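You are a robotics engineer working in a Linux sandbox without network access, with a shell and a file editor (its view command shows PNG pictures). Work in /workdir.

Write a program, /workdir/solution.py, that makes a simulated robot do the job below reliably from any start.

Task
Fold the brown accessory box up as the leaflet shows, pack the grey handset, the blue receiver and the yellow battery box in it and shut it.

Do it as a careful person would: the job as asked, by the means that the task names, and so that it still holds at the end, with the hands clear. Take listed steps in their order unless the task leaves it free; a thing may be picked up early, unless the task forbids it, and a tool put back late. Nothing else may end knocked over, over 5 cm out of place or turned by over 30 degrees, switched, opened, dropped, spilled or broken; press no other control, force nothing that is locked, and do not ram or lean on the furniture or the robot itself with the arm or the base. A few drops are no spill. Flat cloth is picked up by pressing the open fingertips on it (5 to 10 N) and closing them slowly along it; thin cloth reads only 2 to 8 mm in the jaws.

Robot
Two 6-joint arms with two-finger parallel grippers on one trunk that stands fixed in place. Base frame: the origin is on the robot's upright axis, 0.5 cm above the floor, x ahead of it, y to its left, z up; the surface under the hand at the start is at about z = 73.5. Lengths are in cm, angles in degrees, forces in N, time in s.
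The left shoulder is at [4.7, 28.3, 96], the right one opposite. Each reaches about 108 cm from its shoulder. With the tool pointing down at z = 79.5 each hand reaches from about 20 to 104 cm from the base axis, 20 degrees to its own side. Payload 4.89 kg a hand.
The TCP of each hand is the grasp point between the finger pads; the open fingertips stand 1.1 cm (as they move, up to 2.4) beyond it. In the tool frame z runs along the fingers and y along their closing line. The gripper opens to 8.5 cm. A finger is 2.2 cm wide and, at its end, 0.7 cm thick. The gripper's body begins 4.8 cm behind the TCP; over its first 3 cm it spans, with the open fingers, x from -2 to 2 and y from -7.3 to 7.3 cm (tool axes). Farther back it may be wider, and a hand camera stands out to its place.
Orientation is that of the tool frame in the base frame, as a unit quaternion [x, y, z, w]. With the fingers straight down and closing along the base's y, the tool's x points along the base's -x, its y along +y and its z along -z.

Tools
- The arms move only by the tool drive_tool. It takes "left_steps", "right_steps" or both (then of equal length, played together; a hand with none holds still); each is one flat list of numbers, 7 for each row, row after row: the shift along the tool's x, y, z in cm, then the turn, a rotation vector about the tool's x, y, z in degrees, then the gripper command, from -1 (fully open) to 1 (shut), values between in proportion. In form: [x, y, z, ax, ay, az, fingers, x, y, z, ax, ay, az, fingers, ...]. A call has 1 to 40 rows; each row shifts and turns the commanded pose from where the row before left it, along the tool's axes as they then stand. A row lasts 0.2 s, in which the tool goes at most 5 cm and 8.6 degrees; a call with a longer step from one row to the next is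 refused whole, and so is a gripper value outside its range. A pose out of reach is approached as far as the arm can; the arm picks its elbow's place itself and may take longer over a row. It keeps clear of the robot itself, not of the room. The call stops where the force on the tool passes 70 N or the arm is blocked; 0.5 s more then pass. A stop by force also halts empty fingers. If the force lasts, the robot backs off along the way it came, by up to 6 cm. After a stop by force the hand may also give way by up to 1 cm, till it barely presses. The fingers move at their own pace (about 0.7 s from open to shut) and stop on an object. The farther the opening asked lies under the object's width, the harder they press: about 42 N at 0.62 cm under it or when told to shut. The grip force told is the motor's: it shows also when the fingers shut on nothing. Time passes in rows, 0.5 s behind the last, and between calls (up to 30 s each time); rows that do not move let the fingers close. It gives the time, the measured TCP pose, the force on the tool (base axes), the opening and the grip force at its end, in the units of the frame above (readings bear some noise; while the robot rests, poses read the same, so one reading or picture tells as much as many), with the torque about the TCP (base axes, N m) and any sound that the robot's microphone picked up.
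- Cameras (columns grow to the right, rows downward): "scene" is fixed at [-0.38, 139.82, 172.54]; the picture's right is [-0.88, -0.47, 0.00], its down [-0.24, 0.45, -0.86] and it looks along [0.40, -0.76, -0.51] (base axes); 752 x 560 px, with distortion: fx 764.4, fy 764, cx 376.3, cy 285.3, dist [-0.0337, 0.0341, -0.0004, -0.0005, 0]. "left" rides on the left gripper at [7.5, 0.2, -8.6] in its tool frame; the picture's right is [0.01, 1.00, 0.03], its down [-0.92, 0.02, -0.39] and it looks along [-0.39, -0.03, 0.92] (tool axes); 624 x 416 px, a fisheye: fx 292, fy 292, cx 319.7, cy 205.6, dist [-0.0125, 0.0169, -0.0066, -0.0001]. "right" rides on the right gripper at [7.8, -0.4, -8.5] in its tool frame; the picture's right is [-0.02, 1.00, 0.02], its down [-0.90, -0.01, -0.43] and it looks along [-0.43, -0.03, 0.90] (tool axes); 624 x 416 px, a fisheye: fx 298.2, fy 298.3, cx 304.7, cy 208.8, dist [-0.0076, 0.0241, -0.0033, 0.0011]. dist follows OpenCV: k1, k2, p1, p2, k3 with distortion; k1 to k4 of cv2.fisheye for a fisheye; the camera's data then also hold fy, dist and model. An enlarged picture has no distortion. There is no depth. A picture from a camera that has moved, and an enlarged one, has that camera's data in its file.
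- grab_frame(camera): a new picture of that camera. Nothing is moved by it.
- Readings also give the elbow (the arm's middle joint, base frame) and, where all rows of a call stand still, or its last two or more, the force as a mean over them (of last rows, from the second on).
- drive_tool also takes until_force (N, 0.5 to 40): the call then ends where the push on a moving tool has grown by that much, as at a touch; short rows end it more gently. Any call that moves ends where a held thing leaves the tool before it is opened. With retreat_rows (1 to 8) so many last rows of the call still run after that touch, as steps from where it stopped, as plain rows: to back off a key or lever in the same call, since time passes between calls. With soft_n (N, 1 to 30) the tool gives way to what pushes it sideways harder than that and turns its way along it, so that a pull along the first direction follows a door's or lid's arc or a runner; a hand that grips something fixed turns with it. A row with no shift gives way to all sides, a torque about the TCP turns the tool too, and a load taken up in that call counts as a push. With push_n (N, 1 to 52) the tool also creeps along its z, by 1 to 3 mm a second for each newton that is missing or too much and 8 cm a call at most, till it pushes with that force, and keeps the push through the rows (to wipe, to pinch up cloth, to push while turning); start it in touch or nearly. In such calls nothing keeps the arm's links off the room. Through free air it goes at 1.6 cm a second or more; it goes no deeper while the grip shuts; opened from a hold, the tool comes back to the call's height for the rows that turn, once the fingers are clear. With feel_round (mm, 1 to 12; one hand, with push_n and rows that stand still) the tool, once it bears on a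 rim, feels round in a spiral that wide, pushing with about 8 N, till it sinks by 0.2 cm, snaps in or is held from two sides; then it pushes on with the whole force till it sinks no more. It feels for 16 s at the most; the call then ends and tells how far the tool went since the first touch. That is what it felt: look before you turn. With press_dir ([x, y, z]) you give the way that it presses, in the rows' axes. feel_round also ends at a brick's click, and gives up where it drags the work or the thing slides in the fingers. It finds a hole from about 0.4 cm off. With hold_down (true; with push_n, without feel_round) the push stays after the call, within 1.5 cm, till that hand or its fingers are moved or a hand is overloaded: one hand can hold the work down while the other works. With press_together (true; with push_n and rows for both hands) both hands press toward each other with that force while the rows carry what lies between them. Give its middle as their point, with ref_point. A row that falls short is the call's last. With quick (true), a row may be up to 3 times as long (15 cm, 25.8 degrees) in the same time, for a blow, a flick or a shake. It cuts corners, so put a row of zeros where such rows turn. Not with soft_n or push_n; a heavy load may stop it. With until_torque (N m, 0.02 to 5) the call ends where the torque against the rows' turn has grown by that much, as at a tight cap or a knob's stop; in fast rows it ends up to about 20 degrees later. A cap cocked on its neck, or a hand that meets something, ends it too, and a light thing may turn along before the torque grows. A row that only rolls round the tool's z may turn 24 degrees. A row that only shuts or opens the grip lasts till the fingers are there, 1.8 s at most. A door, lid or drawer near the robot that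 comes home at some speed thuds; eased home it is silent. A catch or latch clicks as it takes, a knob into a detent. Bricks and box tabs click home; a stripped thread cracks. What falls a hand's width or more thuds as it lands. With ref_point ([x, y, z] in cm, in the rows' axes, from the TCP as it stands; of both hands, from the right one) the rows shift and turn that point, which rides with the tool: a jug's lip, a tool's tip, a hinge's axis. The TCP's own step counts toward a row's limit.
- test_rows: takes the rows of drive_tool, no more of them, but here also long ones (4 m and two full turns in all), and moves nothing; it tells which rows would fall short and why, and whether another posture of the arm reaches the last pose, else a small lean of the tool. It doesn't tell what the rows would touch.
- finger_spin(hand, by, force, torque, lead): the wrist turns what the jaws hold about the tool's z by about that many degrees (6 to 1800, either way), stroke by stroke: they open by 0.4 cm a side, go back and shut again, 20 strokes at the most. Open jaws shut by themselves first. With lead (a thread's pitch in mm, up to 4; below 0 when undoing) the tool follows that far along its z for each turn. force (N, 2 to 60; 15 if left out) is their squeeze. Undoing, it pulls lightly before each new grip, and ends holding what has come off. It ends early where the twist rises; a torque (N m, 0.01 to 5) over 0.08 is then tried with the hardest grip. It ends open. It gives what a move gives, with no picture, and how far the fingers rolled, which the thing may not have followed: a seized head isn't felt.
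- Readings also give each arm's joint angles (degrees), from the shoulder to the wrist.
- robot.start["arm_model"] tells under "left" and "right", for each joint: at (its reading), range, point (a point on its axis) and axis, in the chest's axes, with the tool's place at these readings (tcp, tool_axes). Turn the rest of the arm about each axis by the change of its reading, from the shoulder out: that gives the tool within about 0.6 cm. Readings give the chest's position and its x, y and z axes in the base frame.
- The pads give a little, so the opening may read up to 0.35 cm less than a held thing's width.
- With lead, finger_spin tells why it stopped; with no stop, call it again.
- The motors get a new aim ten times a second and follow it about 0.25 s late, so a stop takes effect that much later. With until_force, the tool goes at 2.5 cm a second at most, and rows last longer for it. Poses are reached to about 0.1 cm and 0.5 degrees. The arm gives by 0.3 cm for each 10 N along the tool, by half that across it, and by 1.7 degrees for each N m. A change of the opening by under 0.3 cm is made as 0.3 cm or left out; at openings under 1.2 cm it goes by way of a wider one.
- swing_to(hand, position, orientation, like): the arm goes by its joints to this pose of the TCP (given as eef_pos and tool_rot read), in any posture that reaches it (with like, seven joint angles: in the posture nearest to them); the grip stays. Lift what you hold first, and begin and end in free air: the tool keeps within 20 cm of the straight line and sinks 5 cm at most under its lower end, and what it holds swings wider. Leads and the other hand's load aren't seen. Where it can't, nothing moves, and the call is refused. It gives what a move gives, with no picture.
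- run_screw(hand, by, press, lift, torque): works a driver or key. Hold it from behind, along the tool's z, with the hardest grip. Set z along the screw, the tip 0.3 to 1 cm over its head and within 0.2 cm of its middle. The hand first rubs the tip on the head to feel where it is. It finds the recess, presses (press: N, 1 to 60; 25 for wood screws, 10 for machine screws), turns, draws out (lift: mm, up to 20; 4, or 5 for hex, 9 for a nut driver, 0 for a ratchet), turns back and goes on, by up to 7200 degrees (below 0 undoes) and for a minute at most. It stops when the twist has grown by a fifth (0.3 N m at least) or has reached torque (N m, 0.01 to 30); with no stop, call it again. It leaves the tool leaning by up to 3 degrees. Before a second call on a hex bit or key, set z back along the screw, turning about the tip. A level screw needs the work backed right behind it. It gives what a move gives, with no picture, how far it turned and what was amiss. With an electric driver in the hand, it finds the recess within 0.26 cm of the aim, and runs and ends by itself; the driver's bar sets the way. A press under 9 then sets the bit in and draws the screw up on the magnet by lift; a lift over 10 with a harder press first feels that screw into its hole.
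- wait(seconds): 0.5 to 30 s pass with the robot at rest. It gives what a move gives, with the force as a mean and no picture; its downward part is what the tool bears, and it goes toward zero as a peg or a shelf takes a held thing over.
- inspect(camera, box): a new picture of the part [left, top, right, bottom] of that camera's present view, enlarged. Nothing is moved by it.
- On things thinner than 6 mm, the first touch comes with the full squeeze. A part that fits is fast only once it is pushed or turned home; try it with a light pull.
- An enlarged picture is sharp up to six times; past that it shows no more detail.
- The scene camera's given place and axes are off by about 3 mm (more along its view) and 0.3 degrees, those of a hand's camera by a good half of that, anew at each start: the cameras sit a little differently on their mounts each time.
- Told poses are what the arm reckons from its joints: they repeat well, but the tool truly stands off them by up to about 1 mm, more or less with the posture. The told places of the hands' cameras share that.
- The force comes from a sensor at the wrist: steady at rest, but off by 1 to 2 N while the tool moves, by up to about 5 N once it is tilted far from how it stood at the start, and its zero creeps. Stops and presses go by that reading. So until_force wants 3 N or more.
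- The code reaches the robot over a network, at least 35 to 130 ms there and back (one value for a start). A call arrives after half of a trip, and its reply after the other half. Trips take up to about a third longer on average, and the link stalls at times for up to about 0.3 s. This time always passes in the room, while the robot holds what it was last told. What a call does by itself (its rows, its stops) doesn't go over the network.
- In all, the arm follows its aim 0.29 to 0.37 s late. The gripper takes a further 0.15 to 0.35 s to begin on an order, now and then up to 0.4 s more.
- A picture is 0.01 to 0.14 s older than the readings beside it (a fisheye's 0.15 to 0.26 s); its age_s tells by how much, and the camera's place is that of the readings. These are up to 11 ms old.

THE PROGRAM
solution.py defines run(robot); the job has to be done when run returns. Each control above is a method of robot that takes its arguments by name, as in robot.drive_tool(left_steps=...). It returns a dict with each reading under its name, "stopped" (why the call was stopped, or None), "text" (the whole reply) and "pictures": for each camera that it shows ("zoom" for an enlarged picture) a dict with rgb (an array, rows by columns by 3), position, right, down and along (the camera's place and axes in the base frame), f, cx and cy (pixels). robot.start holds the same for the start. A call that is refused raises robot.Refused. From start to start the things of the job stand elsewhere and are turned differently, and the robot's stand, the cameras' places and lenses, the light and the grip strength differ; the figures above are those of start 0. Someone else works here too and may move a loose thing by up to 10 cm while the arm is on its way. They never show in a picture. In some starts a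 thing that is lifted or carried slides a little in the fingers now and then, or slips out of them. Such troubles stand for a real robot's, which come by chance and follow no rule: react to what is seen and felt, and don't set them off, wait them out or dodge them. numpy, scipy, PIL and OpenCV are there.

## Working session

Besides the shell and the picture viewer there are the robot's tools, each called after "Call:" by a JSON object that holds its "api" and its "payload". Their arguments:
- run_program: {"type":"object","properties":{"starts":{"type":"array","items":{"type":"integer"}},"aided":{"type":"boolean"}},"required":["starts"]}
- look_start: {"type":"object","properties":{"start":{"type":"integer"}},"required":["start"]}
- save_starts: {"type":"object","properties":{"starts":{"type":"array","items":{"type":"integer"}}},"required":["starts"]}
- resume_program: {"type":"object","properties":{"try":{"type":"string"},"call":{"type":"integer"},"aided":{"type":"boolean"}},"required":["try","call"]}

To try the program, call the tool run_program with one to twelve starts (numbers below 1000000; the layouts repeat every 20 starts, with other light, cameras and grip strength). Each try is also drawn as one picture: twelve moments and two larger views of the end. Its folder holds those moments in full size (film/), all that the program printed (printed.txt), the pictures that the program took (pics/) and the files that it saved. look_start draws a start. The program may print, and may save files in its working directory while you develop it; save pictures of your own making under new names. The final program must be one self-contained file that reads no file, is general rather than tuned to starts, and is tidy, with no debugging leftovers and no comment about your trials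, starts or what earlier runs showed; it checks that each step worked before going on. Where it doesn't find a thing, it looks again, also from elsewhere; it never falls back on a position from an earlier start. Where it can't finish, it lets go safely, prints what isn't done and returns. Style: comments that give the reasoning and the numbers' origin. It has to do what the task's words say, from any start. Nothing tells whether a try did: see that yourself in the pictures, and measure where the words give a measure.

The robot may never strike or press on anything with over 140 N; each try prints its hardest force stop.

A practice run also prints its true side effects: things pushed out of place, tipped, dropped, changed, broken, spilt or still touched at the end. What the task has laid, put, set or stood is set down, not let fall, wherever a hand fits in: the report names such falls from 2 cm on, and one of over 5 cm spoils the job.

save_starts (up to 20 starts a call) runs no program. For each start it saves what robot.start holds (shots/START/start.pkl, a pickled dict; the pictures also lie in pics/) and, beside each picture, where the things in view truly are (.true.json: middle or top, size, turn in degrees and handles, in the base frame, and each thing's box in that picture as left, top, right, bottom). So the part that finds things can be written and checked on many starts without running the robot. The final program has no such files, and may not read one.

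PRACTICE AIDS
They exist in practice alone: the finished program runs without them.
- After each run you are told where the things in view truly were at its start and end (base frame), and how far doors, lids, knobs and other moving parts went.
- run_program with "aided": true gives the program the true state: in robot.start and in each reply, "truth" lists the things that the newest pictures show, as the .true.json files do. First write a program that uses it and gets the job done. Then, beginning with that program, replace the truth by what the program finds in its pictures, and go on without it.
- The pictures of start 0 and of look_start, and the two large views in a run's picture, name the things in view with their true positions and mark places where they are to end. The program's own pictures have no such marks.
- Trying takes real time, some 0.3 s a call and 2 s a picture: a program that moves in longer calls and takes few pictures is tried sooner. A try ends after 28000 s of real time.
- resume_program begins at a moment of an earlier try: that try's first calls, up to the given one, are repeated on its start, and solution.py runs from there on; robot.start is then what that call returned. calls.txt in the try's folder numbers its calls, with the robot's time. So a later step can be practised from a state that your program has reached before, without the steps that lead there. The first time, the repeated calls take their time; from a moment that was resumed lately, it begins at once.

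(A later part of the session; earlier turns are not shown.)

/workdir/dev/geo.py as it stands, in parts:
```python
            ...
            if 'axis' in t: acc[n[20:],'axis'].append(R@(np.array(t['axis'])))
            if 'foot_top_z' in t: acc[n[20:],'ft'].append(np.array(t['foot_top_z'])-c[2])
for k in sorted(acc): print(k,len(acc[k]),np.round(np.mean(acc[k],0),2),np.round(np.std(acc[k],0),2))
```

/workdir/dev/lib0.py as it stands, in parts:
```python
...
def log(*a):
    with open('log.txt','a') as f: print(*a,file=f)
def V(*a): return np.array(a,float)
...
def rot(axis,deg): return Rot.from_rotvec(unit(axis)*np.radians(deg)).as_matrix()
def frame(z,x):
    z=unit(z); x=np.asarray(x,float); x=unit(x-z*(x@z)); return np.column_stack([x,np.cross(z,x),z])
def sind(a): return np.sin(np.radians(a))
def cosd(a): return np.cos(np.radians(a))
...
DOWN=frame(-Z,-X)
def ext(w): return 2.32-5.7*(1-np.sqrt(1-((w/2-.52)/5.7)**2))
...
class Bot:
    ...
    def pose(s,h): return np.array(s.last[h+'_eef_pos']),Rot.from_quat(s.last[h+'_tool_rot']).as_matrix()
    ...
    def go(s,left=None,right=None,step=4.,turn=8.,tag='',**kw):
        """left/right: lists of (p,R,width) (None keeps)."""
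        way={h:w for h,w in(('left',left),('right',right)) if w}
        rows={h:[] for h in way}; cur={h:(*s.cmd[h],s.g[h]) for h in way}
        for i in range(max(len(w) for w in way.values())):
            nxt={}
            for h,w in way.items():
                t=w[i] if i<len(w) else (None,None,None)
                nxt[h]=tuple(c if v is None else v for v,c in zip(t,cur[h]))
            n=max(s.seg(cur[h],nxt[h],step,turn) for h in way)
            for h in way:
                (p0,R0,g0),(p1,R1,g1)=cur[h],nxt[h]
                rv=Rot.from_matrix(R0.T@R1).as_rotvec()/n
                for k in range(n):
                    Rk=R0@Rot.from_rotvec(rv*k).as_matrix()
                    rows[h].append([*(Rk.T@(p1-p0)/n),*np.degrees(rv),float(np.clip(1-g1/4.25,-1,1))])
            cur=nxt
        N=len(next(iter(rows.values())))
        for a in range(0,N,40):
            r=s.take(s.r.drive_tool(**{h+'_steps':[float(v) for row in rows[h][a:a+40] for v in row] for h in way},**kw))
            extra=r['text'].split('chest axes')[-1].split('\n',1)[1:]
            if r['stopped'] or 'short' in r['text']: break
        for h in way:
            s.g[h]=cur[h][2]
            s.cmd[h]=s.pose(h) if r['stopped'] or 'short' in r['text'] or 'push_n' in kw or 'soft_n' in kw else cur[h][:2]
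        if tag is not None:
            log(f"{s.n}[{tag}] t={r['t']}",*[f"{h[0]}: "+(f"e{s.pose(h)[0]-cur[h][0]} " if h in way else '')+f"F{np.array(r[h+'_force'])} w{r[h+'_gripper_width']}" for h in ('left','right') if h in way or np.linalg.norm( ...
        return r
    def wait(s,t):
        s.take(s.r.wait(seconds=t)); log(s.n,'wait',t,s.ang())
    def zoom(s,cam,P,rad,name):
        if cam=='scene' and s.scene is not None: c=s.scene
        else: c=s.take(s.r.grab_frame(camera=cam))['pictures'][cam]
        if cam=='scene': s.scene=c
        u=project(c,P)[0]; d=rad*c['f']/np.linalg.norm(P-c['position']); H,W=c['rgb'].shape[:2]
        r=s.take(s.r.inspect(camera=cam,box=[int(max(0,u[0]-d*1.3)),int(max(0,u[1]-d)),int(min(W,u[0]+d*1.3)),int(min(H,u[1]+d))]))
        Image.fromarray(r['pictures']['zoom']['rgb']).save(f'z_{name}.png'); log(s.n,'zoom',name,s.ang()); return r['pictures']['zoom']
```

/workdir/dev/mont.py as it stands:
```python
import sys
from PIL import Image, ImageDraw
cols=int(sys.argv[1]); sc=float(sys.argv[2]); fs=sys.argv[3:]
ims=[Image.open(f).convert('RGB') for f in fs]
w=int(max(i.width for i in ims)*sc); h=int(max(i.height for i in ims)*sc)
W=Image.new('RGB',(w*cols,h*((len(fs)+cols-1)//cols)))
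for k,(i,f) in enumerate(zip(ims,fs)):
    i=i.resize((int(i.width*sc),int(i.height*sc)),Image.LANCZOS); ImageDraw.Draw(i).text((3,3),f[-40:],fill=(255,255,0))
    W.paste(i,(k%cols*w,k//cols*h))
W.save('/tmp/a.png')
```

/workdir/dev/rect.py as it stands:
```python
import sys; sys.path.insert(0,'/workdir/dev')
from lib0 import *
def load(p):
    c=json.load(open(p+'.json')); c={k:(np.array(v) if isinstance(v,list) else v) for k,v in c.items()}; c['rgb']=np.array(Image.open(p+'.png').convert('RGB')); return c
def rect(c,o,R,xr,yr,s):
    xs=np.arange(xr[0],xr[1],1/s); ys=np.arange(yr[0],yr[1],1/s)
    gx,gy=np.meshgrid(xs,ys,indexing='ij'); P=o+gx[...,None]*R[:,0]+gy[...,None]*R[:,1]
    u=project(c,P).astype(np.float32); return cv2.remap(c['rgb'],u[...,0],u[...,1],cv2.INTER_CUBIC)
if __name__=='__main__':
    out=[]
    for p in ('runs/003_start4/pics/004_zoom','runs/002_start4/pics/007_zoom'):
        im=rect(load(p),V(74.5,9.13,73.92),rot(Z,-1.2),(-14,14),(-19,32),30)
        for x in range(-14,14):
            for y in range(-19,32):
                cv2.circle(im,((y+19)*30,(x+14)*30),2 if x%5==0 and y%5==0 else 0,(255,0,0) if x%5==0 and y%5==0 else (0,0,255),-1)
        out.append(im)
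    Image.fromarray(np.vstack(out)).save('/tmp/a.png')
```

Call:
{"api": "run_program", "payload": {"starts": [4], "aided": true}}

```text
start 4: the program ran to its end; ended at 22 s after 20 calls; force stops 0; side effects: rk box is still touched; picture: runs/005_start4/film.png
truly, at the start (base frame, cm): brown accessory box middle [74.5, 9.1, 73.8], turned -1.0 degrees; grey handset middle [68.2, -25.8, 74.6], turned -11.0 degrees; brown accessory box inside top [74.5, 9.3, 73.9], turned -1.0 degrees; blue receiver middle [62.7, -39.6, 74.9], turned -161.0 degrees; yellow battery box middle [84.4, 48.9, 74.4], turned 133.0 degrees; brown accessory box left lid wing middle [65.1, 29.5, 73.8], turned to 0.0 degrees (shut 90.0, open 0.0); brown accessory box lid flap middle [75.1, 38.3, 73.8], turned to 0.0 degrees (shut 90.0, open 0.0); brown accessory box lid middle [74.9, 29.1, 73.8], turned to 0.0 degrees (shut 90.0, open 0.0); brown accessory box left back ear middle [64.0, 19.5, 73.8], turned to 0.0 degrees (shut 90.0, open 0.0); brown accessory box right lid wing middle [84.6, 29.1, 73.8], turned to 0.0 degrees (shut 90.0, open 0.0); brown accessory box back wall middle [74.7, 19.4, 73.8], turned to -0.0 degrees (shut 90.0, open 0.0); brown accessory box left front ear middle [63.6, -1.0, 73.8], turned to -0.0 degrees (shut 90.0, open 0.0); brown accessory box right back ear middle [85.4, 19.1, 73.8], turned to 0.0 degrees (shut 90.0, open 0.0); brown accessory box inner wall middle [74.2, -5.8, 73.8], turned to 0.0 degrees (shut 90.0, open 0.0); brown accessory box wall top middle [74.2, -3.5, 73.8], turned to 0.0 degrees (shut 90.0, open 0.0); brown accessory box left side middle [63.8, 9.4, 73.8], turned to 0.0 degrees (shut 90.0, open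 0.0)
truly, at the end (base frame, cm): brown accessory box middle [75.0, 9.2, 73.8], turned 0.0 degrees; grey handset middle [68.2, -25.8, 74.6], turned -11.0 degrees; brown accessory box inside top [75.0, 9.3, 73.9], turned 0.0 degrees; blue receiver middle [62.7, -39.6, 74.9], turned -161.0 degrees; yellow battery box middle [84.4, 48.9, 74.4], turned 133.0 degrees; brown accessory box back wall middle [75.0, 19.4, 73.8], turned to 0.0 degrees (shut 90.0, open 0.0); brown accessory box left side middle [64.2, 9.2, 73.8], turned to 0.0 degrees (shut 90.0, open 0.0); brown accessory box left front ear middle [64.2, -1.2, 73.8], turned to 0.0 degrees (shut 90.0, open 0.0); brown accessory box right back ear middle [85.7, 19.3, 73.8], turned to 0.0 degrees (shut 90.0, open 0.0); brown accessory box front wall middle [74.9, -1.1, 73.8], turned to 0.0 degrees (shut 90.0, open 0.0); brown accessory box right side middle [85.7, 9.1, 73.8], turned to 0.0 degrees (shut 90.0, open 0.0); brown accessory box wall top middle [74.9, -3.5, 73.8], turned to -0.0 degrees (shut 90.0, open 0.0); brown accessory box lid middle [75.0, 29.1, 73.8], turned to -0.0 degrees (shut 90.0, open 0.0); brown accessory box left back ear middle [64.3, 19.4, 73.8], turned to 0.0 degrees (shut 90.0, open 0.0); brown accessory box inner wall middle [74.9, -5.8, 73.8], turned to -0.0 degrees (shut 90.0, open 0.0); brown accessory box right lid wing middle [84.8, 29.3, 73.8], turned to 0.0 degrees (shut 90.0, open 0.0)
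truly, parts that move: brown accessory box left lid wing turns from 90 (shut) to 0 (open) degrees: 0 at the start, 0 to 0 on the way, 0 at the end; brown accessory box lid flap turns from 90 (shut) to 0 (open) degrees: 0 at the start, 0 to 0 on the way, 0 at the end; brown accessory box lid turns from 90 (shut) to 0 (open) degrees: 0 at the start, -0.1 to 0 on the way, -0 at the end; brown accessory box left back ear turns from 90 (shut) to 0 (open) degrees: 0 at the start, 0 to 0 on the way, 0 at the end; brown accessory box right lid wing turns from 90 (shut) to 0 (open) degrees: 0 at the start, 0 to 0 on the way, 0 at the end; brown accessory box back wall turns from 90 (shut) to 0 (open) degrees: -0 at the start, -0 to -0 on the way, 0 at the end; brown accessory box left front ear turns from 90 (shut) to 0 (open) degrees: -0 at the start, -0 to -0 on the way, 0 at the end; brown accessory box right back ear turns from 90 (shut) to 0 (open) degrees: 0 at the start, 0 to 0 on the way, 0 at the end
```

```bash
cd /workdir; cd $(ls -d runs/*|tail -1); cat log.txt; python3 ../../dev/mont.py 3 .8 z_*.png
```

```text
1[] t=3.1 l: e[0.05 0.02 0.03] F[-1.1  0.5  1.4] w0.0 r: e[-0.02 -0.01 -0.01] F[ 0.2 -0.3  0.5] w8.53 box[74.5, 9.1, 73.8] y-1.0 t0 RF? LW? FL?
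2[] t=4.1 l: e[ 0.08  0.01 -0.03] F[-1.3  0.8  2.2] w0.0 box[74.5, 9.1, 73.8] y-1.0 t0 RF? LW? FL?
3[hold] t=5.8 l: e[0.06 0.05 1.17] F[-9.3  0.9 25.8] w0.0 box[74.5, 9.1, 73.8] y-1.0 t0 RF? LW? FL?
4[] t=8.2 l: F[-8.1  0.8 25.6] w0.0 r: e[-0.02 -0.03  0.02] F[-0.3  0.2  0.9] w8.53 box[74.5, 9.1, 73.8] y-1.0 t0 RF? LW? FL?
5[z0.1] t=10.0 l: F[-7.2  0.9 25.2] w0.0 r: e[-0.05 -0.01  0.11] F[-1.7  1.   3.5] w8.53 box[74.5, 9.1, 73.8] y-1.0 t0 RF? LW? FL?
6[z0] t=10.9 l: F[-6.9  0.8 25. ] w0.0 r: e[-0.03 -0.    0.19] F[-2.4 -1.3  5.7] w8.53 box[74.5, 9.1, 73.8] y-1.0 t0 RF? LW? FL?
7[z-0.1] t=11.9 l: F[-6.3  0.9 24.7] w0.0 r: e[-0.03 -0.    0.27] F[-2.8 -1.7  7.9] w8.53 box[74.6, 9.1, 73.8] y-1.0 t0 RF? LW? FL?
8[x-12.6] t=12.9 l: F[-6.5  0.7 24.9] w0.0 r: e[-0.18  0.    0.16] F[-5.1 -0.4  7.9] w8.55 box[74.6, 9.1, 73.8] y-1.0 t0 RF? LW? FL?
9[x-12.3] t=13.8 l: F[-5.4  0.9 24.2] w0.0 r: e[-0.23 -0.    0.15] F[-8.1 -1.4  6.7] w8.55 box[74.6, 9.1, 73.8] y-1.0 t0 RF? LW? FL?
10[x-12.0] t=14.8 l: F[-3.6  0.6 23.6] w0.0 r: e[-0.37 -0.04  0.16] F[-10.7  -0.5   5.3] w8.55 box[74.7, 9.2, 73.8] y-1.0 t0 RF? LW? FL?
12 zoom a box[74.7, 9.2, 73.8] y-1.0 t0 RF? LW? FL?
13[a4] t=16.4 l: F[-1.7  0.4 23.7] w0.0 r: e[-0.36 -0.06 -0.11] F[-9.6 -1.3  2.1] w8.55 box[74.8, 9.2, 73.8] y-1.0 t0 RF? LW? FL?
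14[a8] t=17.5 l: F[-0.4  0.6 23.3] w0.0 r: e[-0.29 -0.09 -0.2 ] F[-8.7 -1.3 -0.6] w8.55 box[74.8, 9.2, 73.8] y-1.0 t0 LS3 RF? LW? FL?
15[a14] t=18.7 l: F[ 0.2  0.5 23.4] w0.0 r: e[-0.34 -0.08 -0.27] F[-8.4 -3.  -1.8] w8.55 box[74.9, 9.2, 73.8] y-1.0 t0 LS8 RF? LW? FL?
16[a20] t=19.8 l: F[ 0.7  0.8 22.6] w0.0 r: e[-0.35 -0.08 -0.35] F[-9.5 -3.7 -2.6] w8.55 box[74.9, 9.2, 73.8] y0.0 t0 LS12 RF? LW? FL?
17[a30] t=21.0 l: F[ 1.4  0.7 22.7] w0.0 r: e[ 0.04 -0.07 -0.01] F[-0.7 -0.3  0.3] w8.53 box[75.0, 9.2, 73.8] y0.0 t0 RF? LW? FL?
18[a45] t=22.1 l: F[ 1.   0.6 23. ] w0.0 r: e[ 0.03 -0.04 -0.08] F[-0.7 -0.1  0.1] w8.53 box[75.0, 9.2, 73.8] y0.0 t0 RF? LW? FL?
20 zoom b box[75.0, 9.2, 73.8] y0.0 t0 RF? LW? FL?
```

View /tmp/a.png

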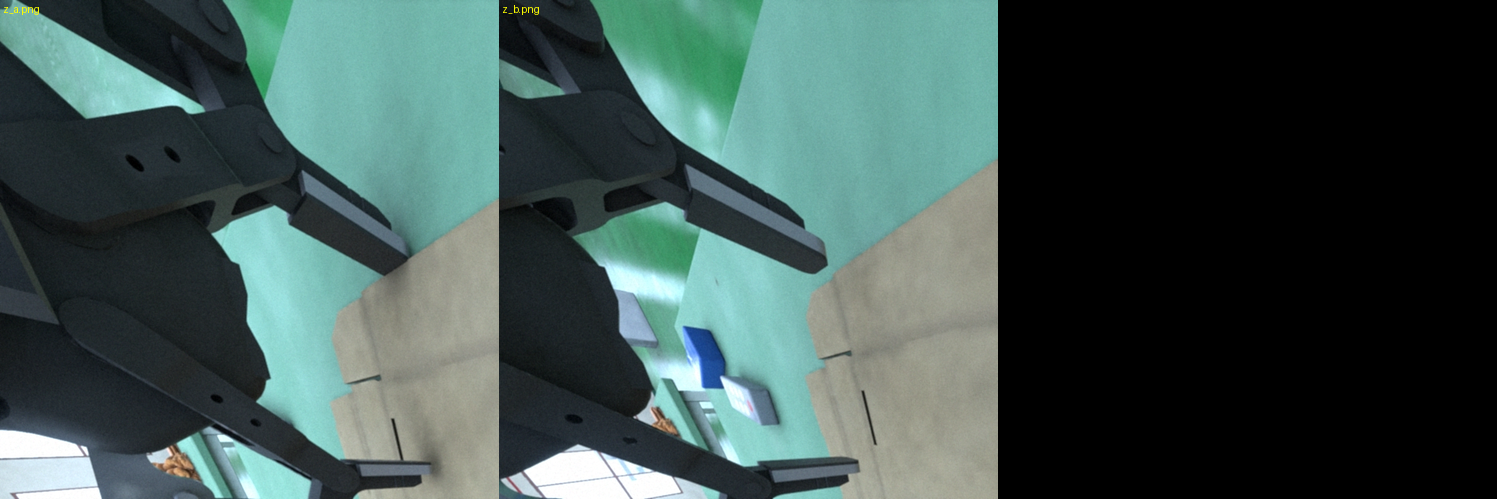

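```bash
cd /workdir; cat >> dev/lib0.py <<'EOF'
class Arm:
    def __init__(s,m,chest=V(0,0,96)):
        k=[0,1,3,4,5,6]
        s.q0=np.array(m['at'])[k]; s.lim=np.array(m['range'])[k]; s.pt=np.array(m['point'])[k]+chest; s.ax=np.array(m['axis'])[k]
        s.tcp=np.array(m['tcp'])+chest; s.R=Rot.from_matrix(np.array(m['tool_axes']).T).as_matrix()
    def fk(s,q):
        R=np.eye(3); t=np.zeros(3); P=[]; A=[]
        Rs=Rot.from_rotvec(s.ax*np.radians(q-s.q0)[:,None]).as_matrix()
        for i in range(6):
            P.append(R@s.pt[i]+t); A.append(R@s.ax[i])
            t=t+R@(s.pt[i]-Rs[i]@s.pt[i]); R=R@Rs[i]
        p=R@s.tcp+t; P=np.array(P); A=np.array(A)
        return p,R@s.R,np.vstack([np.cross(A,p-P).T,A.T]),P,A
    def ik(s,p,R,q):
        q=np.array(q,float)
        for _ in range(40):
            p1,R1,J,_,_=s.fk(q); e=np.r_[(p-p1)/30,Rot.from_matrix(R@R1.T).as_rotvec()]
            if np.abs(e).max()<1e-4: return q
            J[:3]/=30; d=J.T@np.linalg.solve(J@J.T+1e-4*np.eye(6),e); q+=np.degrees(d*min(1,.4/np.abs(d).max()))
        return None
def joints(r,h): return np.array(r[h+'_joint angles'])[[0,1,3,4,5,6]]
EOF
python3 - <<'EOF'
import re,pickle
s=open('/workdir/dev/lib0.py').read()
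s=s.replace("""        if tag is not None:
            log(""","""        with open('comp.jsonl','a') as f:
            for h in s.cmd:
                f.write(json.dumps(dict(h=h,n=s.n,tag=tag,moved=h in way,q=joints(r,h).tolist(),e=(s.pose(h)[0]-s.cmd[h][0]).tolist(),r=Rot.from_matrix(s.pose(h)[1]@s.cmd[h][1].T).as_rotvec().tolist(),F=r[h+'_force'],M=r[h+'_wrist_torque']))+'\\n')
        if tag is not None:
            log(""")
m=pickle.load(open('/workdir/shots/0/start.pkl','rb'))['arm_model']
s+=f"MODEL={m!r}\nARM={{h:Arm(MODEL[h]) for h in MODEL}}\n"
open('/workdir/dev/lib0.py','w').write(s)
EOF
cat > dev/e2.py <<'EOF'
def run(robot):
    b=Bot(robot)
    O=V(74.5,9.13,73.61); RB=rot(Z,-1.2)
    def tip(p,R=DOWN,w=0,off=V(0,0,0)):
        R=RB@R; return (O+RB@V(*p)-R@(V(0,0,ext(w))+off),R,w)
    RH=rot(X,-30)@DOWN
    RL=rot(Y,-2)@frame(-Z,-Y)
    w=8.5
    e=V(0,-w/2*np.sign(RL[0,1]),.1)
    b.go(left=[tip((2,4,5),RH)],right=[tip((-14.8,-12,10),RL,w,e)])
    b.go(left=[tip((2,4,.4),RH)])
    b.go(left=[tip((1.3,4,-1.6),RH)],step=.6,tag='hold')
    b.go(right=[tip((-13.3,-3,2),RL,w,e),tip((-13.3,-3,.5),RL,w,e),tip((-13.3,-3,0),RL,w,e)],step=2)
    for x in (-12.6,-11.7):
        b.go(right=[tip((x,-3,0),RL,w,e)],tag=f'x{x}')
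    def arc(a,r=3.1,lead=.3): return tip((-8.65-r*cosd(a)+.2,-3,r*sind(a)+lead*cosd(a)),RL,w,e)
    for a in (12,24,36,48,60):
        b.go(right=[arc(a-6),arc(a)],tag=f'a{a}')
    if b.T['left side']['now']<20: return
    O=V(*b.T['box']['centre'][:2],73.61)
    b.go(right=[tip((-11,-3,5),RL,w,e),tip((-14,-3,5),RL,w,e),tip((-14,-3,.5),RL,w,e)],tag='off')
    b.go(right=[tip((-12,-3,1),RL,w,e)],tag='on')
    for x,z in ((-8.8,2.4),(-7.8,2.4),(-6.8,2.4),(-6.2,2.0),(-5.8,1.3)):
        b.go(right=[tip((x-1,-3,2.4),RL,w,e),tip((x,-3,z),RL,w,e),(None,)*3,(None,)*3],tag=f'push{x}',step=.7)
        b.go(right=[tip((x-1,-3,2.4),RL,w,e),tip((-11,-3,2.0),RL,w,e),tip((-12.2,-3,.5),RL,w,e)],tag='back',step=1.5)
    b.wait(5); b.wait(10)
    b.zoom('left',O+V(-11,-4,2),9,'c')
EOF
cat dev/lib0.py dev/e2.py > solution.py
```

```text
(no output)
```

Call:
{"api": "run_program", "payload": {"starts": [4], "aided": true}}

```text
start 4: the program ran to its end; ended at 60 s after 27 calls; force stops 0; side effects: rk box is still touched; picture: runs/006_start4/film.png
truly, at the start (base frame, cm): brown accessory box middle [74.5, 9.1, 73.8], turned -1.0 degrees; grey handset middle [68.2, -25.8, 74.6], turned -11.0 degrees; brown accessory box inside top [74.5, 9.3, 73.9], turned -1.0 degrees; blue receiver middle [62.7, -39.6, 74.9], turned -161.0 degrees; yellow battery box middle [84.4, 48.9, 74.4], turned 133.0 degrees; brown accessory box left lid wing middle [65.1, 29.5, 73.8], turned to 0.0 degrees (shut 90.0, open 0.0); brown accessory box lid flap middle [75.1, 38.3, 73.8], turned to 0.0 degrees (shut 90.0, open 0.0); brown accessory box lid middle [74.9, 29.1, 73.8], turned to 0.0 degrees (shut 90.0, open 0.0); brown accessory box left back ear middle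 [64.0, 19.5, 73.8], turned to 0.0 degrees (shut 90.0, open 0.0); brown accessory box right lid wing middle [84.6, 29.1, 73.8], turned to 0.0 degrees (shut 90.0, open 0.0); brown accessory box back wall middle [74.7, 19.4, 73.8], turned to -0.0 degrees (shut 90.0, open 0.0); brown accessory box left front ear middle [63.6, -1.0, 73.8], turned to -0.0 degrees (shut 90.0, open 0.0); brown accessory box right back ear middle [85.4, 19.1, 73.8], turned to 0.0 degrees (shut 90.0, open 0.0); brown accessory box inner wall middle [74.2, -5.8, 73.8], turned to 0.0 degrees (shut 90.0, open 0.0); brown accessory box wall top middle [74.2, -3.5, 73.8], turned to 0.0 degrees (shut 90.0, open 0.0); brown accessory box left side middle [63.8, 9.4, 73.8], turned to 0.0 degrees (shut 90.0, open 0.0)
truly, at the end (base frame, cm): brown accessory box middle [74.5, 9.2, 73.8], turned 0.0 degrees; grey handset middle [68.2, -25.8, 74.6], turned -11.0 degrees; brown accessory box inside top [74.5, 9.4, 73.9], turned 0.0 degrees; yellow battery box middle [84.4, 48.9, 74.4], turned 133.0 degrees; brown accessory box left side middle [65.4, 9.2, 75.8], turned to 78.2 degrees (shut 90.0, open 0.0); brown accessory box back wall middle [74.5, 19.4, 73.8], turned to 0.0 degrees (shut 90.0, open 0.0); brown accessory box left front ear middle [65.2, -1.2, 75.7], turned to -7.2 degrees (shut 90.0, open 0.0); brown accessory box right back ear middle [85.2, 19.4, 73.8], turned to 0.0 degrees (shut 90.0, open 0.0); brown accessory box right side middle [85.2, 9.2, 73.8], turned to 0.0 degrees (shut 90.0, open 0.0); brown accessory box front wall middle [74.6, -1.0, 73.8], turned to 0.0 degrees (shut 90.0, open 0.0); brown accessory box left back ear middle [65.1, 19.3, 75.7], turned to -7.2 degrees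 (shut 90.0, open 0.0); brown accessory box wall top middle [74.6, -3.4, 73.8], turned to -0.0 degrees (shut 90.0, open 0.0); brown accessory box inner wall middle [74.6, -5.8, 73.8], turned to -0.0 degrees (shut 90.0, open 0.0); brown accessory box lid middle [74.4, 29.1, 73.8], turned to -0.0 degrees (shut 90.0, open 0.0); brown accessory box right lid wing middle [84.2, 29.4, 73.8], turned to 0.0 degrees (shut 90.0, open 0.0); brown accessory box right front ear middle [85.2, -1.1, 73.8], turned to 0.0 degrees (shut 90.0, open 0.0)
truly, parts that move: brown accessory box left lid wing turns from 90 (shut) to 0 (open) degrees: 0 at the start, 0 to 0 on the way, 0 at the end; brown accessory box lid flap turns from 90 (shut) to 0 (open) degrees: 0 at the start, 0 to 0 on the way, 0 at the end; brown accessory box lid turns from 90 (shut) to 0 (open) degrees: 0 at the start, 0 to 0 on the way, -0 at the end; brown accessory box left back ear turns from 90 (shut) to 0 (open) degrees: 0 at the start, -20.9 to 0 on the way, -7.2 at the end; brown accessory box right lid wing turns from 90 (shut) to 0 (open) degrees: 0 at the start, 0 to 0 on the way, 0 at the end; brown accessory box back wall turns from 90 (shut) to 0 (open) degrees: -0 at the start, -0 to -0 on the way, 0 at the end; brown accessory box left front ear turns from 90 (shut) to 0 (open) degrees: -0 at the start, -20.9 to -0 on the way, -7.2 at the end; brown accessory box right back ear turns from 90 (shut) to 0 (open) degrees: 0 at the start, 0 to 0 on the way, 0 at the end
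```

```bash
cd /workdir; cd $(ls -d runs/*|tail -1); cat log.txt
```

```text
1[] t=3.2 l: e[ 0.01 -0.01 -0.07] F[-1.   0.3  0.9] w0.0 r: e[-0.05  0.07 -0.06] F[ 0.2 -0.1  0.2] w8.53 box[74.5, 9.1, 73.8] y-1.0 t0 RF? LW? FL?
2[] t=4.4 l: e[0.05 0.   0.11] F[-1.6  0.4  4.8] w0.0 box[74.5, 9.1, 73.8] y-1.0 t0 RF? LW? FL?
3[hold] t=5.9 l: e[0.69 0.05 1.96] F[ 5.3 -3.4 39. ] w0.0 box[74.5, 9.1, 73.8] y-1.0 t0 RF? LW? FL?
4[] t=9.3 l: F[ 4.8 -3.1 39. ] w0.0 r: e[-0.16  0.04  0.12] F[-2.  -0.8  3.8] w8.53 box[74.5, 9.1, 73.8] y-1.0 t0 RF? LW? FL?
5[x-12.6] t=10.3 l: F[ 4.7 -3.  39.2] w0.0 r: e[-0.23  0.11  0.11] F[-2.9  0.1  4. ] w8.55 box[74.5, 9.1, 73.8] y-1.0 t0 RF? LW? FL?
6[x-11.7] t=11.3 l: F[ 6.9 -2.1 38. ] w0.0 r: e[-0.86  0.11  0.07] F[-23.2  -3.6   7.8] w8.61 box[74.5, 9.2, 73.8] y-1.0 t0 RF? LW? FL?
7[a12] t=12.4 l: F[ 9.3 -0.7 37.6] w0.0 r: e[-0.94  0.1  -0.31] F[-22.7  -2.9  -0.1] w8.55 box[74.6, 9.2, 73.8] y-1.0 t0 LS9 RF? LW? FL?
8[a24] t=13.6 l: F[10.1 -0.4 37.6] w0.0 r: e[-0.94  0.09 -0.3 ] F[-22.4  -3.2   1.8] w8.55 box[74.6, 9.2, 73.8] y0.0 t0 LS17 RF? LW? FL?
9[a36] t=14.7 l: F[10.8 -0.4 37.4] w0.0 r: e[-0.88  0.09 -0.03] F[-22.   -4.    5.6] w8.55 box[74.7, 9.2, 73.8] y0.0 t0 LS30 RF? LW? FL?
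10[a48] t=15.9 l: F[10.9 -0.5 37.2] w0.0 r: e[-0.74  0.09  0.27] F[-20.2  -3.1  11. ] w8.55 box[74.7, 9.2, 73.8] y0.0 t0 LS43 RF? LW? FL?
11[a60] t=17.0 l: F[11.2 -0.3 37.2] w0.0 r: e[-0.65  0.11  0.47] F[-17.   -2.4  14.4] w8.55 box[74.7, 9.2, 73.8] y0.0 t0 LS55 RF? LW? FL?
12[off] t=18.6 l: F[ 8.9 -0.6 39.4] w0.0 r: e[-0.09  0.04 -0.01] F[-0.4  0.2  0.4] w8.53 box[74.7, 9.2, 73.8] y0.0 t0 LS24 RF? LW? FL?
13[on] t=19.5 l: F[ 9.3 -0.3 38.6] w0.0 r: e[-0.31  0.06 -0.09] F[-5.7 -1.4  1.8] w8.53 box[74.6, 9.2, 73.8] y0.0 t0 LS25 RF? LW? FL?
14[push-8.8] t=21.9 l: F[ 8.7 -0.1 38.4] w0.0 r: e[-0.27  0.11  0.04] F[-5.2  0.   2.6] w8.53 box[74.6, 9.2, 73.8] y0.0 t0 LS84 RF? LW? FL?
15[back] t=23.4 l: F[ 8.3  0.1 39.3] w0.0 r: e[-0.14  0.12 -0.03] F[-0.1  0.   0.6] w8.53 box[74.6, 9.2, 73.8] y0.0 t0 LS42 RF? LW? FL?
16[push-7.8] t=26.1 l: F[ 7.9 -0.2 39.2] w0.0 r: e[-0.4   0.12 -0.27] F[-8.   0.1 -0.8] w8.53 box[74.6, 9.2, 73.8] y0.0 t0 LS104 LW? RW? FL?
17[back] t=27.9 l: F[ 7.2 -0.3 38.9] w0.0 r: e[-0.19  0.08 -0.06] F[-0.4  0.2  0.6] w8.53 box[74.6, 9.2, 73.8] y0.0 t0 LS52 RF? LW? FL?
18[push-6.8] t=30.9 l: F[ 7.1  0.1 39.3] w0.0 r: e[-0.22  0.17 -0.05] F[-5.9 -0.6  0.8] w8.53 box[74.6, 9.2, 73.8] y0.0 t0 LS128 LW? RW? FL?
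19[back] t=32.8 l: F[ 6.1  0.  39.3] w0.0 r: e[-0.14  0.05 -0.05] F[-0.2  0.1  0.5] w8.53 box[74.6, 9.2, 73.8] y0.0 t0 LS66 RF? LW? FL?
20[push-6.2] t=36.0 l: F[ 6.8 -0.3 38.8] w0.0 r: e[-0.54  0.14  0.01] F[-10.4   0.3   3. ] w8.55 box[74.6, 9.2, 73.8] y0.0 t0 LS137 LF-5 LB-5 LW? RW? FL?
21[back] t=37.9 l: F[ 5.8  0.2 39.4] w0.0 r: e[-0.16  0.1  -0.05] F[-0.2 -0.6  0.9] w8.53 box[74.6, 9.2, 73.8] y0.0 t0 LS72 LF-1 RF? LB-1 LW? FL?
22[push-5.8] t=41.5 l: F[ 7.3  0.2 37.8] w0.0 r: e[-0.7   0.17  0.38] F[-17.5  -0.6  11. ] w8.55 box[74.6, 9.2, 73.8] y0.0 t0 LS144 LF-21 LB-21 LW? RW? FL?
23[back] t=43.4 l: F[ 5.3  0.3 39.5] w0.0 r: e[-0.17  0.06  0.02] F[-0.3 -0.3  0.5] w8.53 box[74.6, 9.2, 73.8] y0.0 t0 LS78 LF-7 RF? LB-7 LW? FL?
24 wait 5 box[74.5, 9.2, 73.8] y0.0 t0 LS78 LF-7 RF? LB-7 LW? FL?
25 wait 10 box[74.5, 9.2, 73.8] y0.0 t0 LS78 LF-7 RF? LB-7 LW? FL?
27 zoom c box[74.5, 9.2, 73.8] y0.0 t0 LS78 LF-7 RF? LB-7 LW? FL?
```

```bash
cd /workdir; cat > dev/e2.py <<'EOF'
def run(robot):
    b=Bot(robot)
    log(robot.start.keys())
    O=V(74.7,9.2,73.61); RB=rot(Z,-1.2)
    def tip(p,R=DOWN,w=0,off=V(0,0,0)):
        R=RB@R; return (O+RB@V(*p)-R@(V(0,0,ext(w))+off),R,w)
    RL=rot(Y,-2)@frame(-Z,-Y)
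    w=8.5
    e=V(0,-w/2*np.sign(RL[0,1]),.1)
    for x,z,t in ((-6.8,2.4,0),(-6.8,2.4,0),(-6.8,2.4,0),(-6.8,2.4,5),(-6.8,2.4,20)):
        b.go(right=[tip((-11,-3,2.0),RL,w,e),tip((x-1,-3,2.4),RL,w,e),tip((x,-3,z),RL,w,e)],tag=f'push{x}',step=1.5)
        if t: b.wait(t); log(b.last['right_force'])
        b.go(right=[tip((x-1,-3,2.4),RL,w,e),tip((-11,-3,2.0),RL,w,e)],tag='back',step=1.5)
    for x in (-10,-9.5,-9,-8.5,-8,-7.5,-8,-8.5,-9,-9.5,-10):
        b.go(right=[tip((x,-3,2.4),RL,w,e),(None,)*3,(None,)*3,(None,)*3],tag=f'x{x}',step=1.5)
EOF
cat dev/lib0.py dev/e2.py > solution.py
```

```text
(no output)
```

Call:
{"api": "resume_program", "payload": {"try": "006_start4", "call": 17, "aided": true}}

```text
start 4: the program ran to its end; ended at 89 s after 23 calls; force stops 0; side effects: rk box is still touched; picture: runs/007_start4/film.png
truly, at the start (base frame, cm): brown accessory box middle [74.5, 9.1, 73.8], turned -1.0 degrees; grey handset middle [68.2, -25.8, 74.6], turned -11.0 degrees; brown accessory box inside top [74.5, 9.3, 73.9], turned -1.0 degrees; blue receiver middle [62.7, -39.6, 74.9], turned -161.0 degrees; yellow battery box middle [84.4, 48.9, 74.4], turned 133.0 degrees; brown accessory box left lid wing middle [65.1, 29.5, 73.8], turned to 0.0 degrees (shut 90.0, open 0.0); brown accessory box lid flap middle [75.1, 38.3, 73.8], turned to 0.0 degrees (shut 90.0, open 0.0); brown accessory box lid middle [74.9, 29.1, 73.8], turned to 0.0 degrees (shut 90.0, open 0.0); brown accessory box left back ear middle [64.0, 19.5, 73.8], turned to 0.0 degrees (shut 90.0, open 0.0); brown accessory box right lid wing middle [84.6, 29.1, 73.8], turned to 0.0 degrees (shut 90.0, open 0.0); brown accessory box back wall middle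 [74.7, 19.4, 73.8], turned to -0.0 degrees (shut 90.0, open 0.0); brown accessory box left front ear middle [63.6, -1.0, 73.8], turned to -0.0 degrees (shut 90.0, open 0.0); brown accessory box right back ear middle [85.4, 19.1, 73.8], turned to 0.0 degrees (shut 90.0, open 0.0); brown accessory box inner wall middle [74.2, -5.8, 73.8], turned to 0.0 degrees (shut 90.0, open 0.0); brown accessory box wall top middle [74.2, -3.5, 73.8], turned to 0.0 degrees (shut 90.0, open 0.0); brown accessory box left side middle [63.8, 9.4, 73.8], turned to 0.0 degrees (shut 90.0, open 0.0)
truly, at the end (base frame, cm): brown accessory box middle [74.5, 9.2, 73.8], turned 0.0 degrees; grey handset middle [68.2, -25.8, 74.6], turned -11.0 degrees; brown accessory box inside top [74.5, 9.4, 73.9], turned 0.0 degrees; blue receiver middle [62.7, -39.6, 74.9], turned -161.0 degrees; yellow battery box middle [84.4, 48.9, 74.4], turned 133.0 degrees; brown accessory box left side middle [65.4, 9.1, 75.8], turned to 77.0 degrees (shut 90.0, open 0.0); brown accessory box back wall middle [74.4, 19.4, 73.8], turned to 0.0 degrees (shut 90.0, open 0.0); brown accessory box left front ear middle [65.5, -1.2, 75.8], turned to 0.0 degrees (shut 90.0, open 0.0); brown accessory box front wall middle [74.6, -1.0, 73.8], turned to 0.0 degrees (shut 90.0, open 0.0); brown accessory box right back ear middle [85.1, 19.4, 73.8], turned to 0.0 degrees (shut 90.0, open 0.0); brown accessory box right side middle [85.2, 9.3, 73.8], turned to 0.0 degrees (shut 90.0, open 0.0); brown accessory box wall top middle [74.6, -3.4, 73.8], turned to -0.0 degrees (shut 90.0, open 0.0); brown accessory box left back ear middle [65.3, 19.3, 75.8], turned to 0.0 degrees (shut 90.0, open 0.0); brown accessory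 box inner wall middle [74.6, -5.8, 73.8], turned to -0.0 degrees (shut 90.0, open 0.0); brown accessory box lid middle [74.4, 29.1, 73.8], turned to -0.0 degrees (shut 90.0, open 0.0); brown accessory box right lid wing middle [84.1, 29.5, 73.8], turned to 0.0 degrees (shut 90.0, open 0.0)
truly, parts that move: brown accessory box left lid wing turns from 90 (shut) to 0 (open) degrees: 0 at the start, 0 to 0 on the way, 0 at the end; brown accessory box lid flap turns from 90 (shut) to 0 (open) degrees: 0 at the start, 0 to 0 on the way, 0 at the end; brown accessory box lid turns from 90 (shut) to 0 (open) degrees: 0 at the start, 0 to 0 on the way, -0 at the end; brown accessory box left back ear turns from 90 (shut) to 0 (open) degrees: 0 at the start, 0 to 0 on the way, 0 at the end; brown accessory box right lid wing turns from 90 (shut) to 0 (open) degrees: 0 at the start, 0 to 0 on the way, 0 at the end; brown accessory box back wall turns from 90 (shut) to 0 (open) degrees: -0 at the start, -0 to -0 on the way, 0 at the end; brown accessory box left front ear turns from 90 (shut) to 0 (open) degrees: -0 at the start, -0 to -0 on the way, 0 at the end; brown accessory box right back ear turns from 90 (shut) to 0 (open) degrees: 0 at the start, 0 to 0 on the way, 0 at the end
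```

```bash
cd /workdir; cd $(ls -d runs/*|tail -1); pwd; sed 's/ l: F[^w]*w0.0//; s/ [A-Z]*?//g' log.txt; head -3 calls.txt
```

```text
/workdir/runs/007_start4
dict_keys(['stopped', 'text', 't', 'left_eef_pos', 'left_tool_rot', 'left_force', 'left_wrist_torque', 'left_gripper_width', 'left_grasp_force', 'left_joint angles', 'left_elbow', 'right_eef_pos', 'right_tool_rot', 'right_force', 'right_wrist_torque', 'right_gripper_width', 'right_grasp_force', 'right_joint angles', 'right_elbow', "right joints allow a turn about the tool's z of", 'chest position', 'chest axes', 'truth', 'pictures', 'arm_model'])
1[push-6.8] t=29.9 r: e[-0.07  0.01  0.05] F[-6.3  0.2  0.8] w8.53 box[74.6, 9.2, 73.8] y0.0 t0 LS130
2[back] t=31.4 r: e[ 0.06 -0.05  0.05] F[0.2 0.  0.3] w8.53 box[74.6, 9.2, 73.8] y0.0 t0 LS65
3[push-6.8] t=33.1 r: e[-0.06 -0.    0.1 ] F[-5.1  0.3  0.5] w8.53 box[74.6, 9.2, 73.8] y0.0 t0 LS129
4[back] t=34.7 r: e[ 0.08 -0.04  0.06] F[ 0.1 -0.3  0.3] w8.53 box[74.6, 9.2, 73.8] y0.0 t0 LS68
5[push-6.8] t=36.4 r: e[-0.06 -0.02  0.06] F[-5.3 -0.3  1.5] w8.53 box[74.6, 9.2, 73.8] y0.0 t0 LS130
6[back] t=38.0 r: e[ 0.03 -0.05  0.05] F[-0.2 -0.4  0.9] w8.53 box[74.6, 9.2, 73.8] y0.0 t0 LS70
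7[push-6.8] t=39.7 r: e[-0.08  0.07  0.04] F[-5.3 -0.6  0.8] w8.53 box[74.6, 9.2, 73.8] y0.0 t0 LS130
8 wait 5 box[74.6, 9.2, 73.8] y0.0 t0 LS130
[-5.0, -0.6, 0.6]
9[back] t=46.9 r: e[ 0.09 -0.04  0.  ] F[-0.2 -0.5  0.3] w8.53 box[74.5, 9.2, 73.8] y0.0 t0 LS76
10[push-6.8] t=48.6 r: e[-0.09 -0.    0.06] F[-5.1  0.3  0.1] w8.53 box[74.5, 9.2, 73.8] y0.0 t0 LS130
11 wait 20 box[74.5, 9.2, 73.8] y0.0 t0 LS130
[-5.4, -0.4, 0.2]
12[back] t=70.8 r: e[ 0.04 -0.03  0.04] F[-0.3  0.   0.1] w8.53 box[74.5, 9.2, 73.8] y0.0 t0 LS77
13[x-10] t=72.4 r: e[ 0.05 -0.05  0.03] F[-0.7  0.2  0. ] w8.53 box[74.5, 9.2, 73.8] y0.0 t0 LS77
14[x-9.5] t=73.9 r: e[ 0.01 -0.01  0.02] F[-1.4  0.4  0.6] w8.53 box[74.5, 9.2, 73.8] y0.0 t0 LS80
15[x-9] t=75.5 r: e[ 0.02 -0.01  0.  ] F[-2.6 -0.3  0.8] w8.53 box[74.5, 9.2, 73.8] y0.0 t0 LS88
16[x-8.5] t=77.0 r: e[0.05 0.01 0.04] F[-3.3 -0.1  0.6] w8.53 box[74.5, 9.2, 73.8] y0.0 t0 LS100
17[x-8] t=78.6 r: e[-0.12  0.02 -0.03] F[-4.2  1.  -0.5] w8.53 box[74.5, 9.2, 73.8] y0.0 t0 LS108
18[x-7.5] t=80.1 r: e[-0.03 -0.02  0.01] F[-4.5  0.  -0.2] w8.53 box[74.5, 9.2, 73.8] y0.0 t0 LS120
19[x-8] t=81.7 r: e[ 0.   -0.04  0.09] F[-1.9  0.2  2.6] w8.53 box[74.5, 9.2, 73.8] y0.0 t0 LS110
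20[x-8.5] t=83.2 r: e[ 0.04 -0.02  0.09] F[-1.7 -0.8  1.5] w8.53 box[74.5, 9.2, 73.8] y0.0 t0 LS100
21[x-9] t=85.6 r: e[ 0.03 -0.05  0.02] F[-2.1 -0.2 -0.7] w8.53 box[74.5, 9.2, 73.8] y0.0 t0 LS88
22[x-9.5] t=87.2 r: e[0.12 0.02 0.09] F[-0.3 -0.2  0.5] w8.53 box[74.5, 9.2, 73.8] y0.0 t0 LS82
23[x-10] t=88.7 r: e[0.13 0.01 0.12] F[ 0.  -0.1  0. ] w8.53 box[74.5, 9.2, 73.8] y0.0 t0 LS77
1 3.2 s drive_tool
2 4.4 s drive_tool
3 5.9 s drive_tool
```

```bash
cd /workdir; cat > dev/fitc.py <<'EOF'
import sys,glob; sys.path.insert(0,'/workdir/dev')
from lib0 import *
from scipy.optimize import nnls
A=[];B=[];D=[]
for f in sys.argv[1:]:
    for l in open(f):
        d=json.loads(l)
        if np.linalg.norm(d['F'])<8 or np.linalg.norm(d['e'])<1e-6: continue
        p,R,J,_,_=ARM[d['h']].fk(np.array(d['q'])); J[:3]/=100
        tau=J.T@np.r_[d['F'],d['M']]
        W=np.array([100]*3+[10]*3)
        A.append(J*tau*W[:,None]); B.append(np.r_[np.array(d['e'])/100,d['r']]*W); D.append(d)
c,_=nnls(np.vstack(A),np.concatenate(B)); print('K',1/(c+1e-9))
for a,b,d in list(zip(A,B,D))[::max(1,len(A)//25)]: print(d['h'][0],d['tag'],np.array(d['F']),np.array(d['M']),b,a@c-b)
EOF
python3 dev/fitc.py runs/006*/comp.jsonl
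cat > dev/top.py <<'EOF'
import sys; sys.path.insert(0,'/workdir/dev')
from rect import *
out=[]
for i in range(20):
    T={t['name']:t for t in json.load(open(f'shots/{i}/pics/000_left.true.json'))['things']}
    z=T['brown accessory box']['foot_top_z'][0]
    im=rect(load(f'shots/{i}/pics/000_scene'),V(0,0,z),rot(Z,180),(-115,-35),(-65,65),3.5).copy()
    for x in range(40,115,10): cv2.line(im,(0,int((115-x)*3.5)),(10,int((115-x)*3.5)),(255,255,0)); cv2.putText(im,str(x),(12,int((115-x)*3.5)+4),0,.3,(255,255,0))
    cv2.putText(im,str(i),(420,20),0,.6,(255,0,0),2)
    out.append(im)
Image.fromarray(np.vstack([np.hstack(out[k:k+4]) for k in range(0,20,4)])).save('/tmp/a.png')
EOF
python3 dev/top.py
```

```text
K [1.25e+03 1.20e+03 1.00e+09 4.58e+02 1.51e+03 2.66e+01]
l hold [ 5.3 -3.4 39. ] [-0.4  -0.1   0.21] [ 0.69  0.05  1.96 -0.19 -0.21 -0.02] [ 0.01 -0.19 -0.07  0.15 -0.12  0.06]
l  [ 4.8 -3.1 39. ] [-0.41 -0.11  0.25] [ 0.67  0.06  1.95 -0.19 -0.18 -0.01] [ 0.03 -0.19 -0.07  0.15 -0.14  0.06]
l x-12.6 [ 4.7 -3.  39.2] [-0.43 -0.12  0.26] [ 0.67  0.06  1.95 -0.19 -0.18 -0.01] [ 0.03 -0.19 -0.06  0.15 -0.14  0.06]
l x-11.7 [ 6.9 -2.1 38. ] [-0.41 -0.21  0.41] [ 0.69  0.1   1.96 -0.19 -0.21  0.04] [ 0.06 -0.15 -0.09  0.15 -0.1   0.05]
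r x-11.7 [-23.2  -3.6   7.8] [-0.02 -0.01  0.  ] [-0.86  0.11  0.07  0.    0.09  0.04] [ 0.31  0.25 -0.09 -0.04 -0.01  0.03]
l a12 [ 9.3 -0.7 37.6] [-0.42 -0.26  0.48] [ 0.72  0.09  1.95 -0.18 -0.22  0.06] [ 0.09 -0.04 -0.05  0.13 -0.1   0.05]
r a12 [-22.7  -2.9  -0.1] [0.   0.21 0.15] [-0.94  0.1  -0.31 -0.02  0.21  0.1 ] [ 0.24  0.21 -0.11 -0.04 -0.07  0.04]
l a24 [10.1 -0.4 37.6] [-0.42 -0.27  0.51] [ 0.74  0.1   1.95 -0.17 -0.24  0.09] [ 0.09 -0.02 -0.04  0.13 -0.08  0.03]
r a24 [-22.4  -3.2   1.8] [-0.01  0.22  0.2 ] [-0.94  0.09 -0.3  -0.02  0.21  0.1 ] [ 0.29  0.22 -0.01 -0.03 -0.08  0.05]
l a36 [10.8 -0.4 37.4] [-0.38 -0.28  0.51] [ 0.76  0.11  1.95 -0.17 -0.24  0.09] [ 0.08 -0.02 -0.03  0.13 -0.09  0.03]
r a36 [-22.   -4.    5.6] [-0.05  0.31  0.25] [-0.88  0.09 -0.03 -0.04  0.25  0.1 ] [ 0.32  0.23 -0.08 -0.   -0.15  0.07]
l a48 [10.9 -0.5 37.2] [-0.37 -0.29  0.5 ] [ 0.77  0.12  1.95 -0.18 -0.26  0.07] [ 0.07 -0.03 -0.04  0.13 -0.06  0.04]
r a48 [-20.2  -3.1  11. ] [-0.13  0.57  0.28] [-0.74  0.09  0.27 -0.01  0.28  0.1 ] [ 0.28  0.27 -0.08 -0.01 -0.23  0.08]
l a60 [11.2 -0.3 37.2] [-0.38 -0.27  0.46] [ 0.77  0.12  1.95 -0.18 -0.26  0.07] [ 0.08 -0.02 -0.03  0.13 -0.07  0.04]
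r a60 [-17.   -2.4  14.4] [-0.02  0.7   0.23] [-0.65  0.11  0.47  0.01  0.29  0.1 ] [ 0.33  0.24 -0.04  0.   -0.28  0.05]
l off [ 8.9 -0.6 39.4] [-0.34 -0.19  0.42] [ 0.75  0.12  1.95 -0.17 -0.22  0.06] [ 0.08 -0.07  0.02  0.12 -0.11  0.04]
l on [ 9.3 -0.3 38.6] [-0.36 -0.2   0.44] [ 0.74  0.12  1.95 -0.17 -0.22  0.06] [ 0.09 -0.05 -0.01  0.13 -0.1   0.05]
l push-8.8 [ 8.7 -0.1 38.4] [-0.39 -0.24  0.43] [ 0.73  0.12  1.95 -0.17 -0.23  0.04] [ 0.09 -0.05 -0.03  0.13 -0.1   0.06]
l back [ 8.3  0.1 39.3] [-0.36 -0.19  0.41] [ 0.72  0.12  1.95 -0.17 -0.23  0.04] [ 0.11 -0.05  0.    0.13 -0.1   0.06]
l push-7.8 [ 7.9 -0.2 39.2] [-0.33 -0.19  0.4 ] [ 0.7   0.12  1.95 -0.17 -0.23  0.04] [ 0.11 -0.07 -0.01  0.13 -0.1   0.05]
r push-7.8 [-8.   0.1 -0.8] [ 0.01 -0.09  0.06] [-0.4   0.12 -0.27 -0.02  0.09  0.04] [ 0.13  0.04  0.1   0.   -0.05  0.02]
l back [ 7.2 -0.3 38.9] [-0.35 -0.22  0.44] [ 0.69  0.12  1.95 -0.17 -0.2   0.06] [ 0.1  -0.08 -0.03  0.13 -0.11  0.05]
l push-6.8 [ 7.1  0.1 39.3] [-0.36 -0.16  0.4 ] [ 0.68  0.12  1.95 -0.17 -0.2   0.06] [ 0.12 -0.07 -0.02  0.13 -0.11  0.05]
l back [ 6.1  0.  39.3] [-0.38 -0.18  0.41] [ 0.67  0.12  1.95 -0.17 -0.2   0.06] [ 0.11 -0.09 -0.04  0.13 -0.11  0.04]
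l push-6.2 [ 6.8 -0.3 38.8] [-0.33 -0.17  0.38] [ 0.66  0.14  1.96 -0.17 -0.2   0.06] [ 0.12 -0.11 -0.06  0.13 -0.11  0.04]
r push-6.2 [-10.4   0.3   3. ] [0.   0.2  0.07] [-0.54  0.14  0.01  0.02  0.14  0.04] [ 0.24  0.11 -0.03 -0.03 -0.1   0.03]
l back [ 5.8  0.2 39.4] [-0.36 -0.14  0.36] [ 0.66  0.14  1.95 -0.17 -0.19  0.05] [ 0.11 -0.11 -0.04  0.13 -0.13  0.04]
l push-5.8 [ 7.3  0.2 37.8] [-0.41 -0.14  0.33] [ 0.64  0.14  1.96 -0.17 -0.21  0.04] [ 0.14 -0.09 -0.1   0.13 -0.11  0.05]
r push-5.8 [-17.5  -0.6  11. ] [0.02 0.57 0.16] [-0.7   0.17  0.38  0.02  0.25  0.07] [ 0.29  0.26 -0.1  -0.02 -0.22  0.06]
l back [ 5.3  0.3 39.5] [-0.36 -0.13  0.35] [ 0.64  0.14  1.95 -0.17 -0.19  0.03] [ 0.13 -0.11 -0.05  0.13 -0.12  0.06]
```

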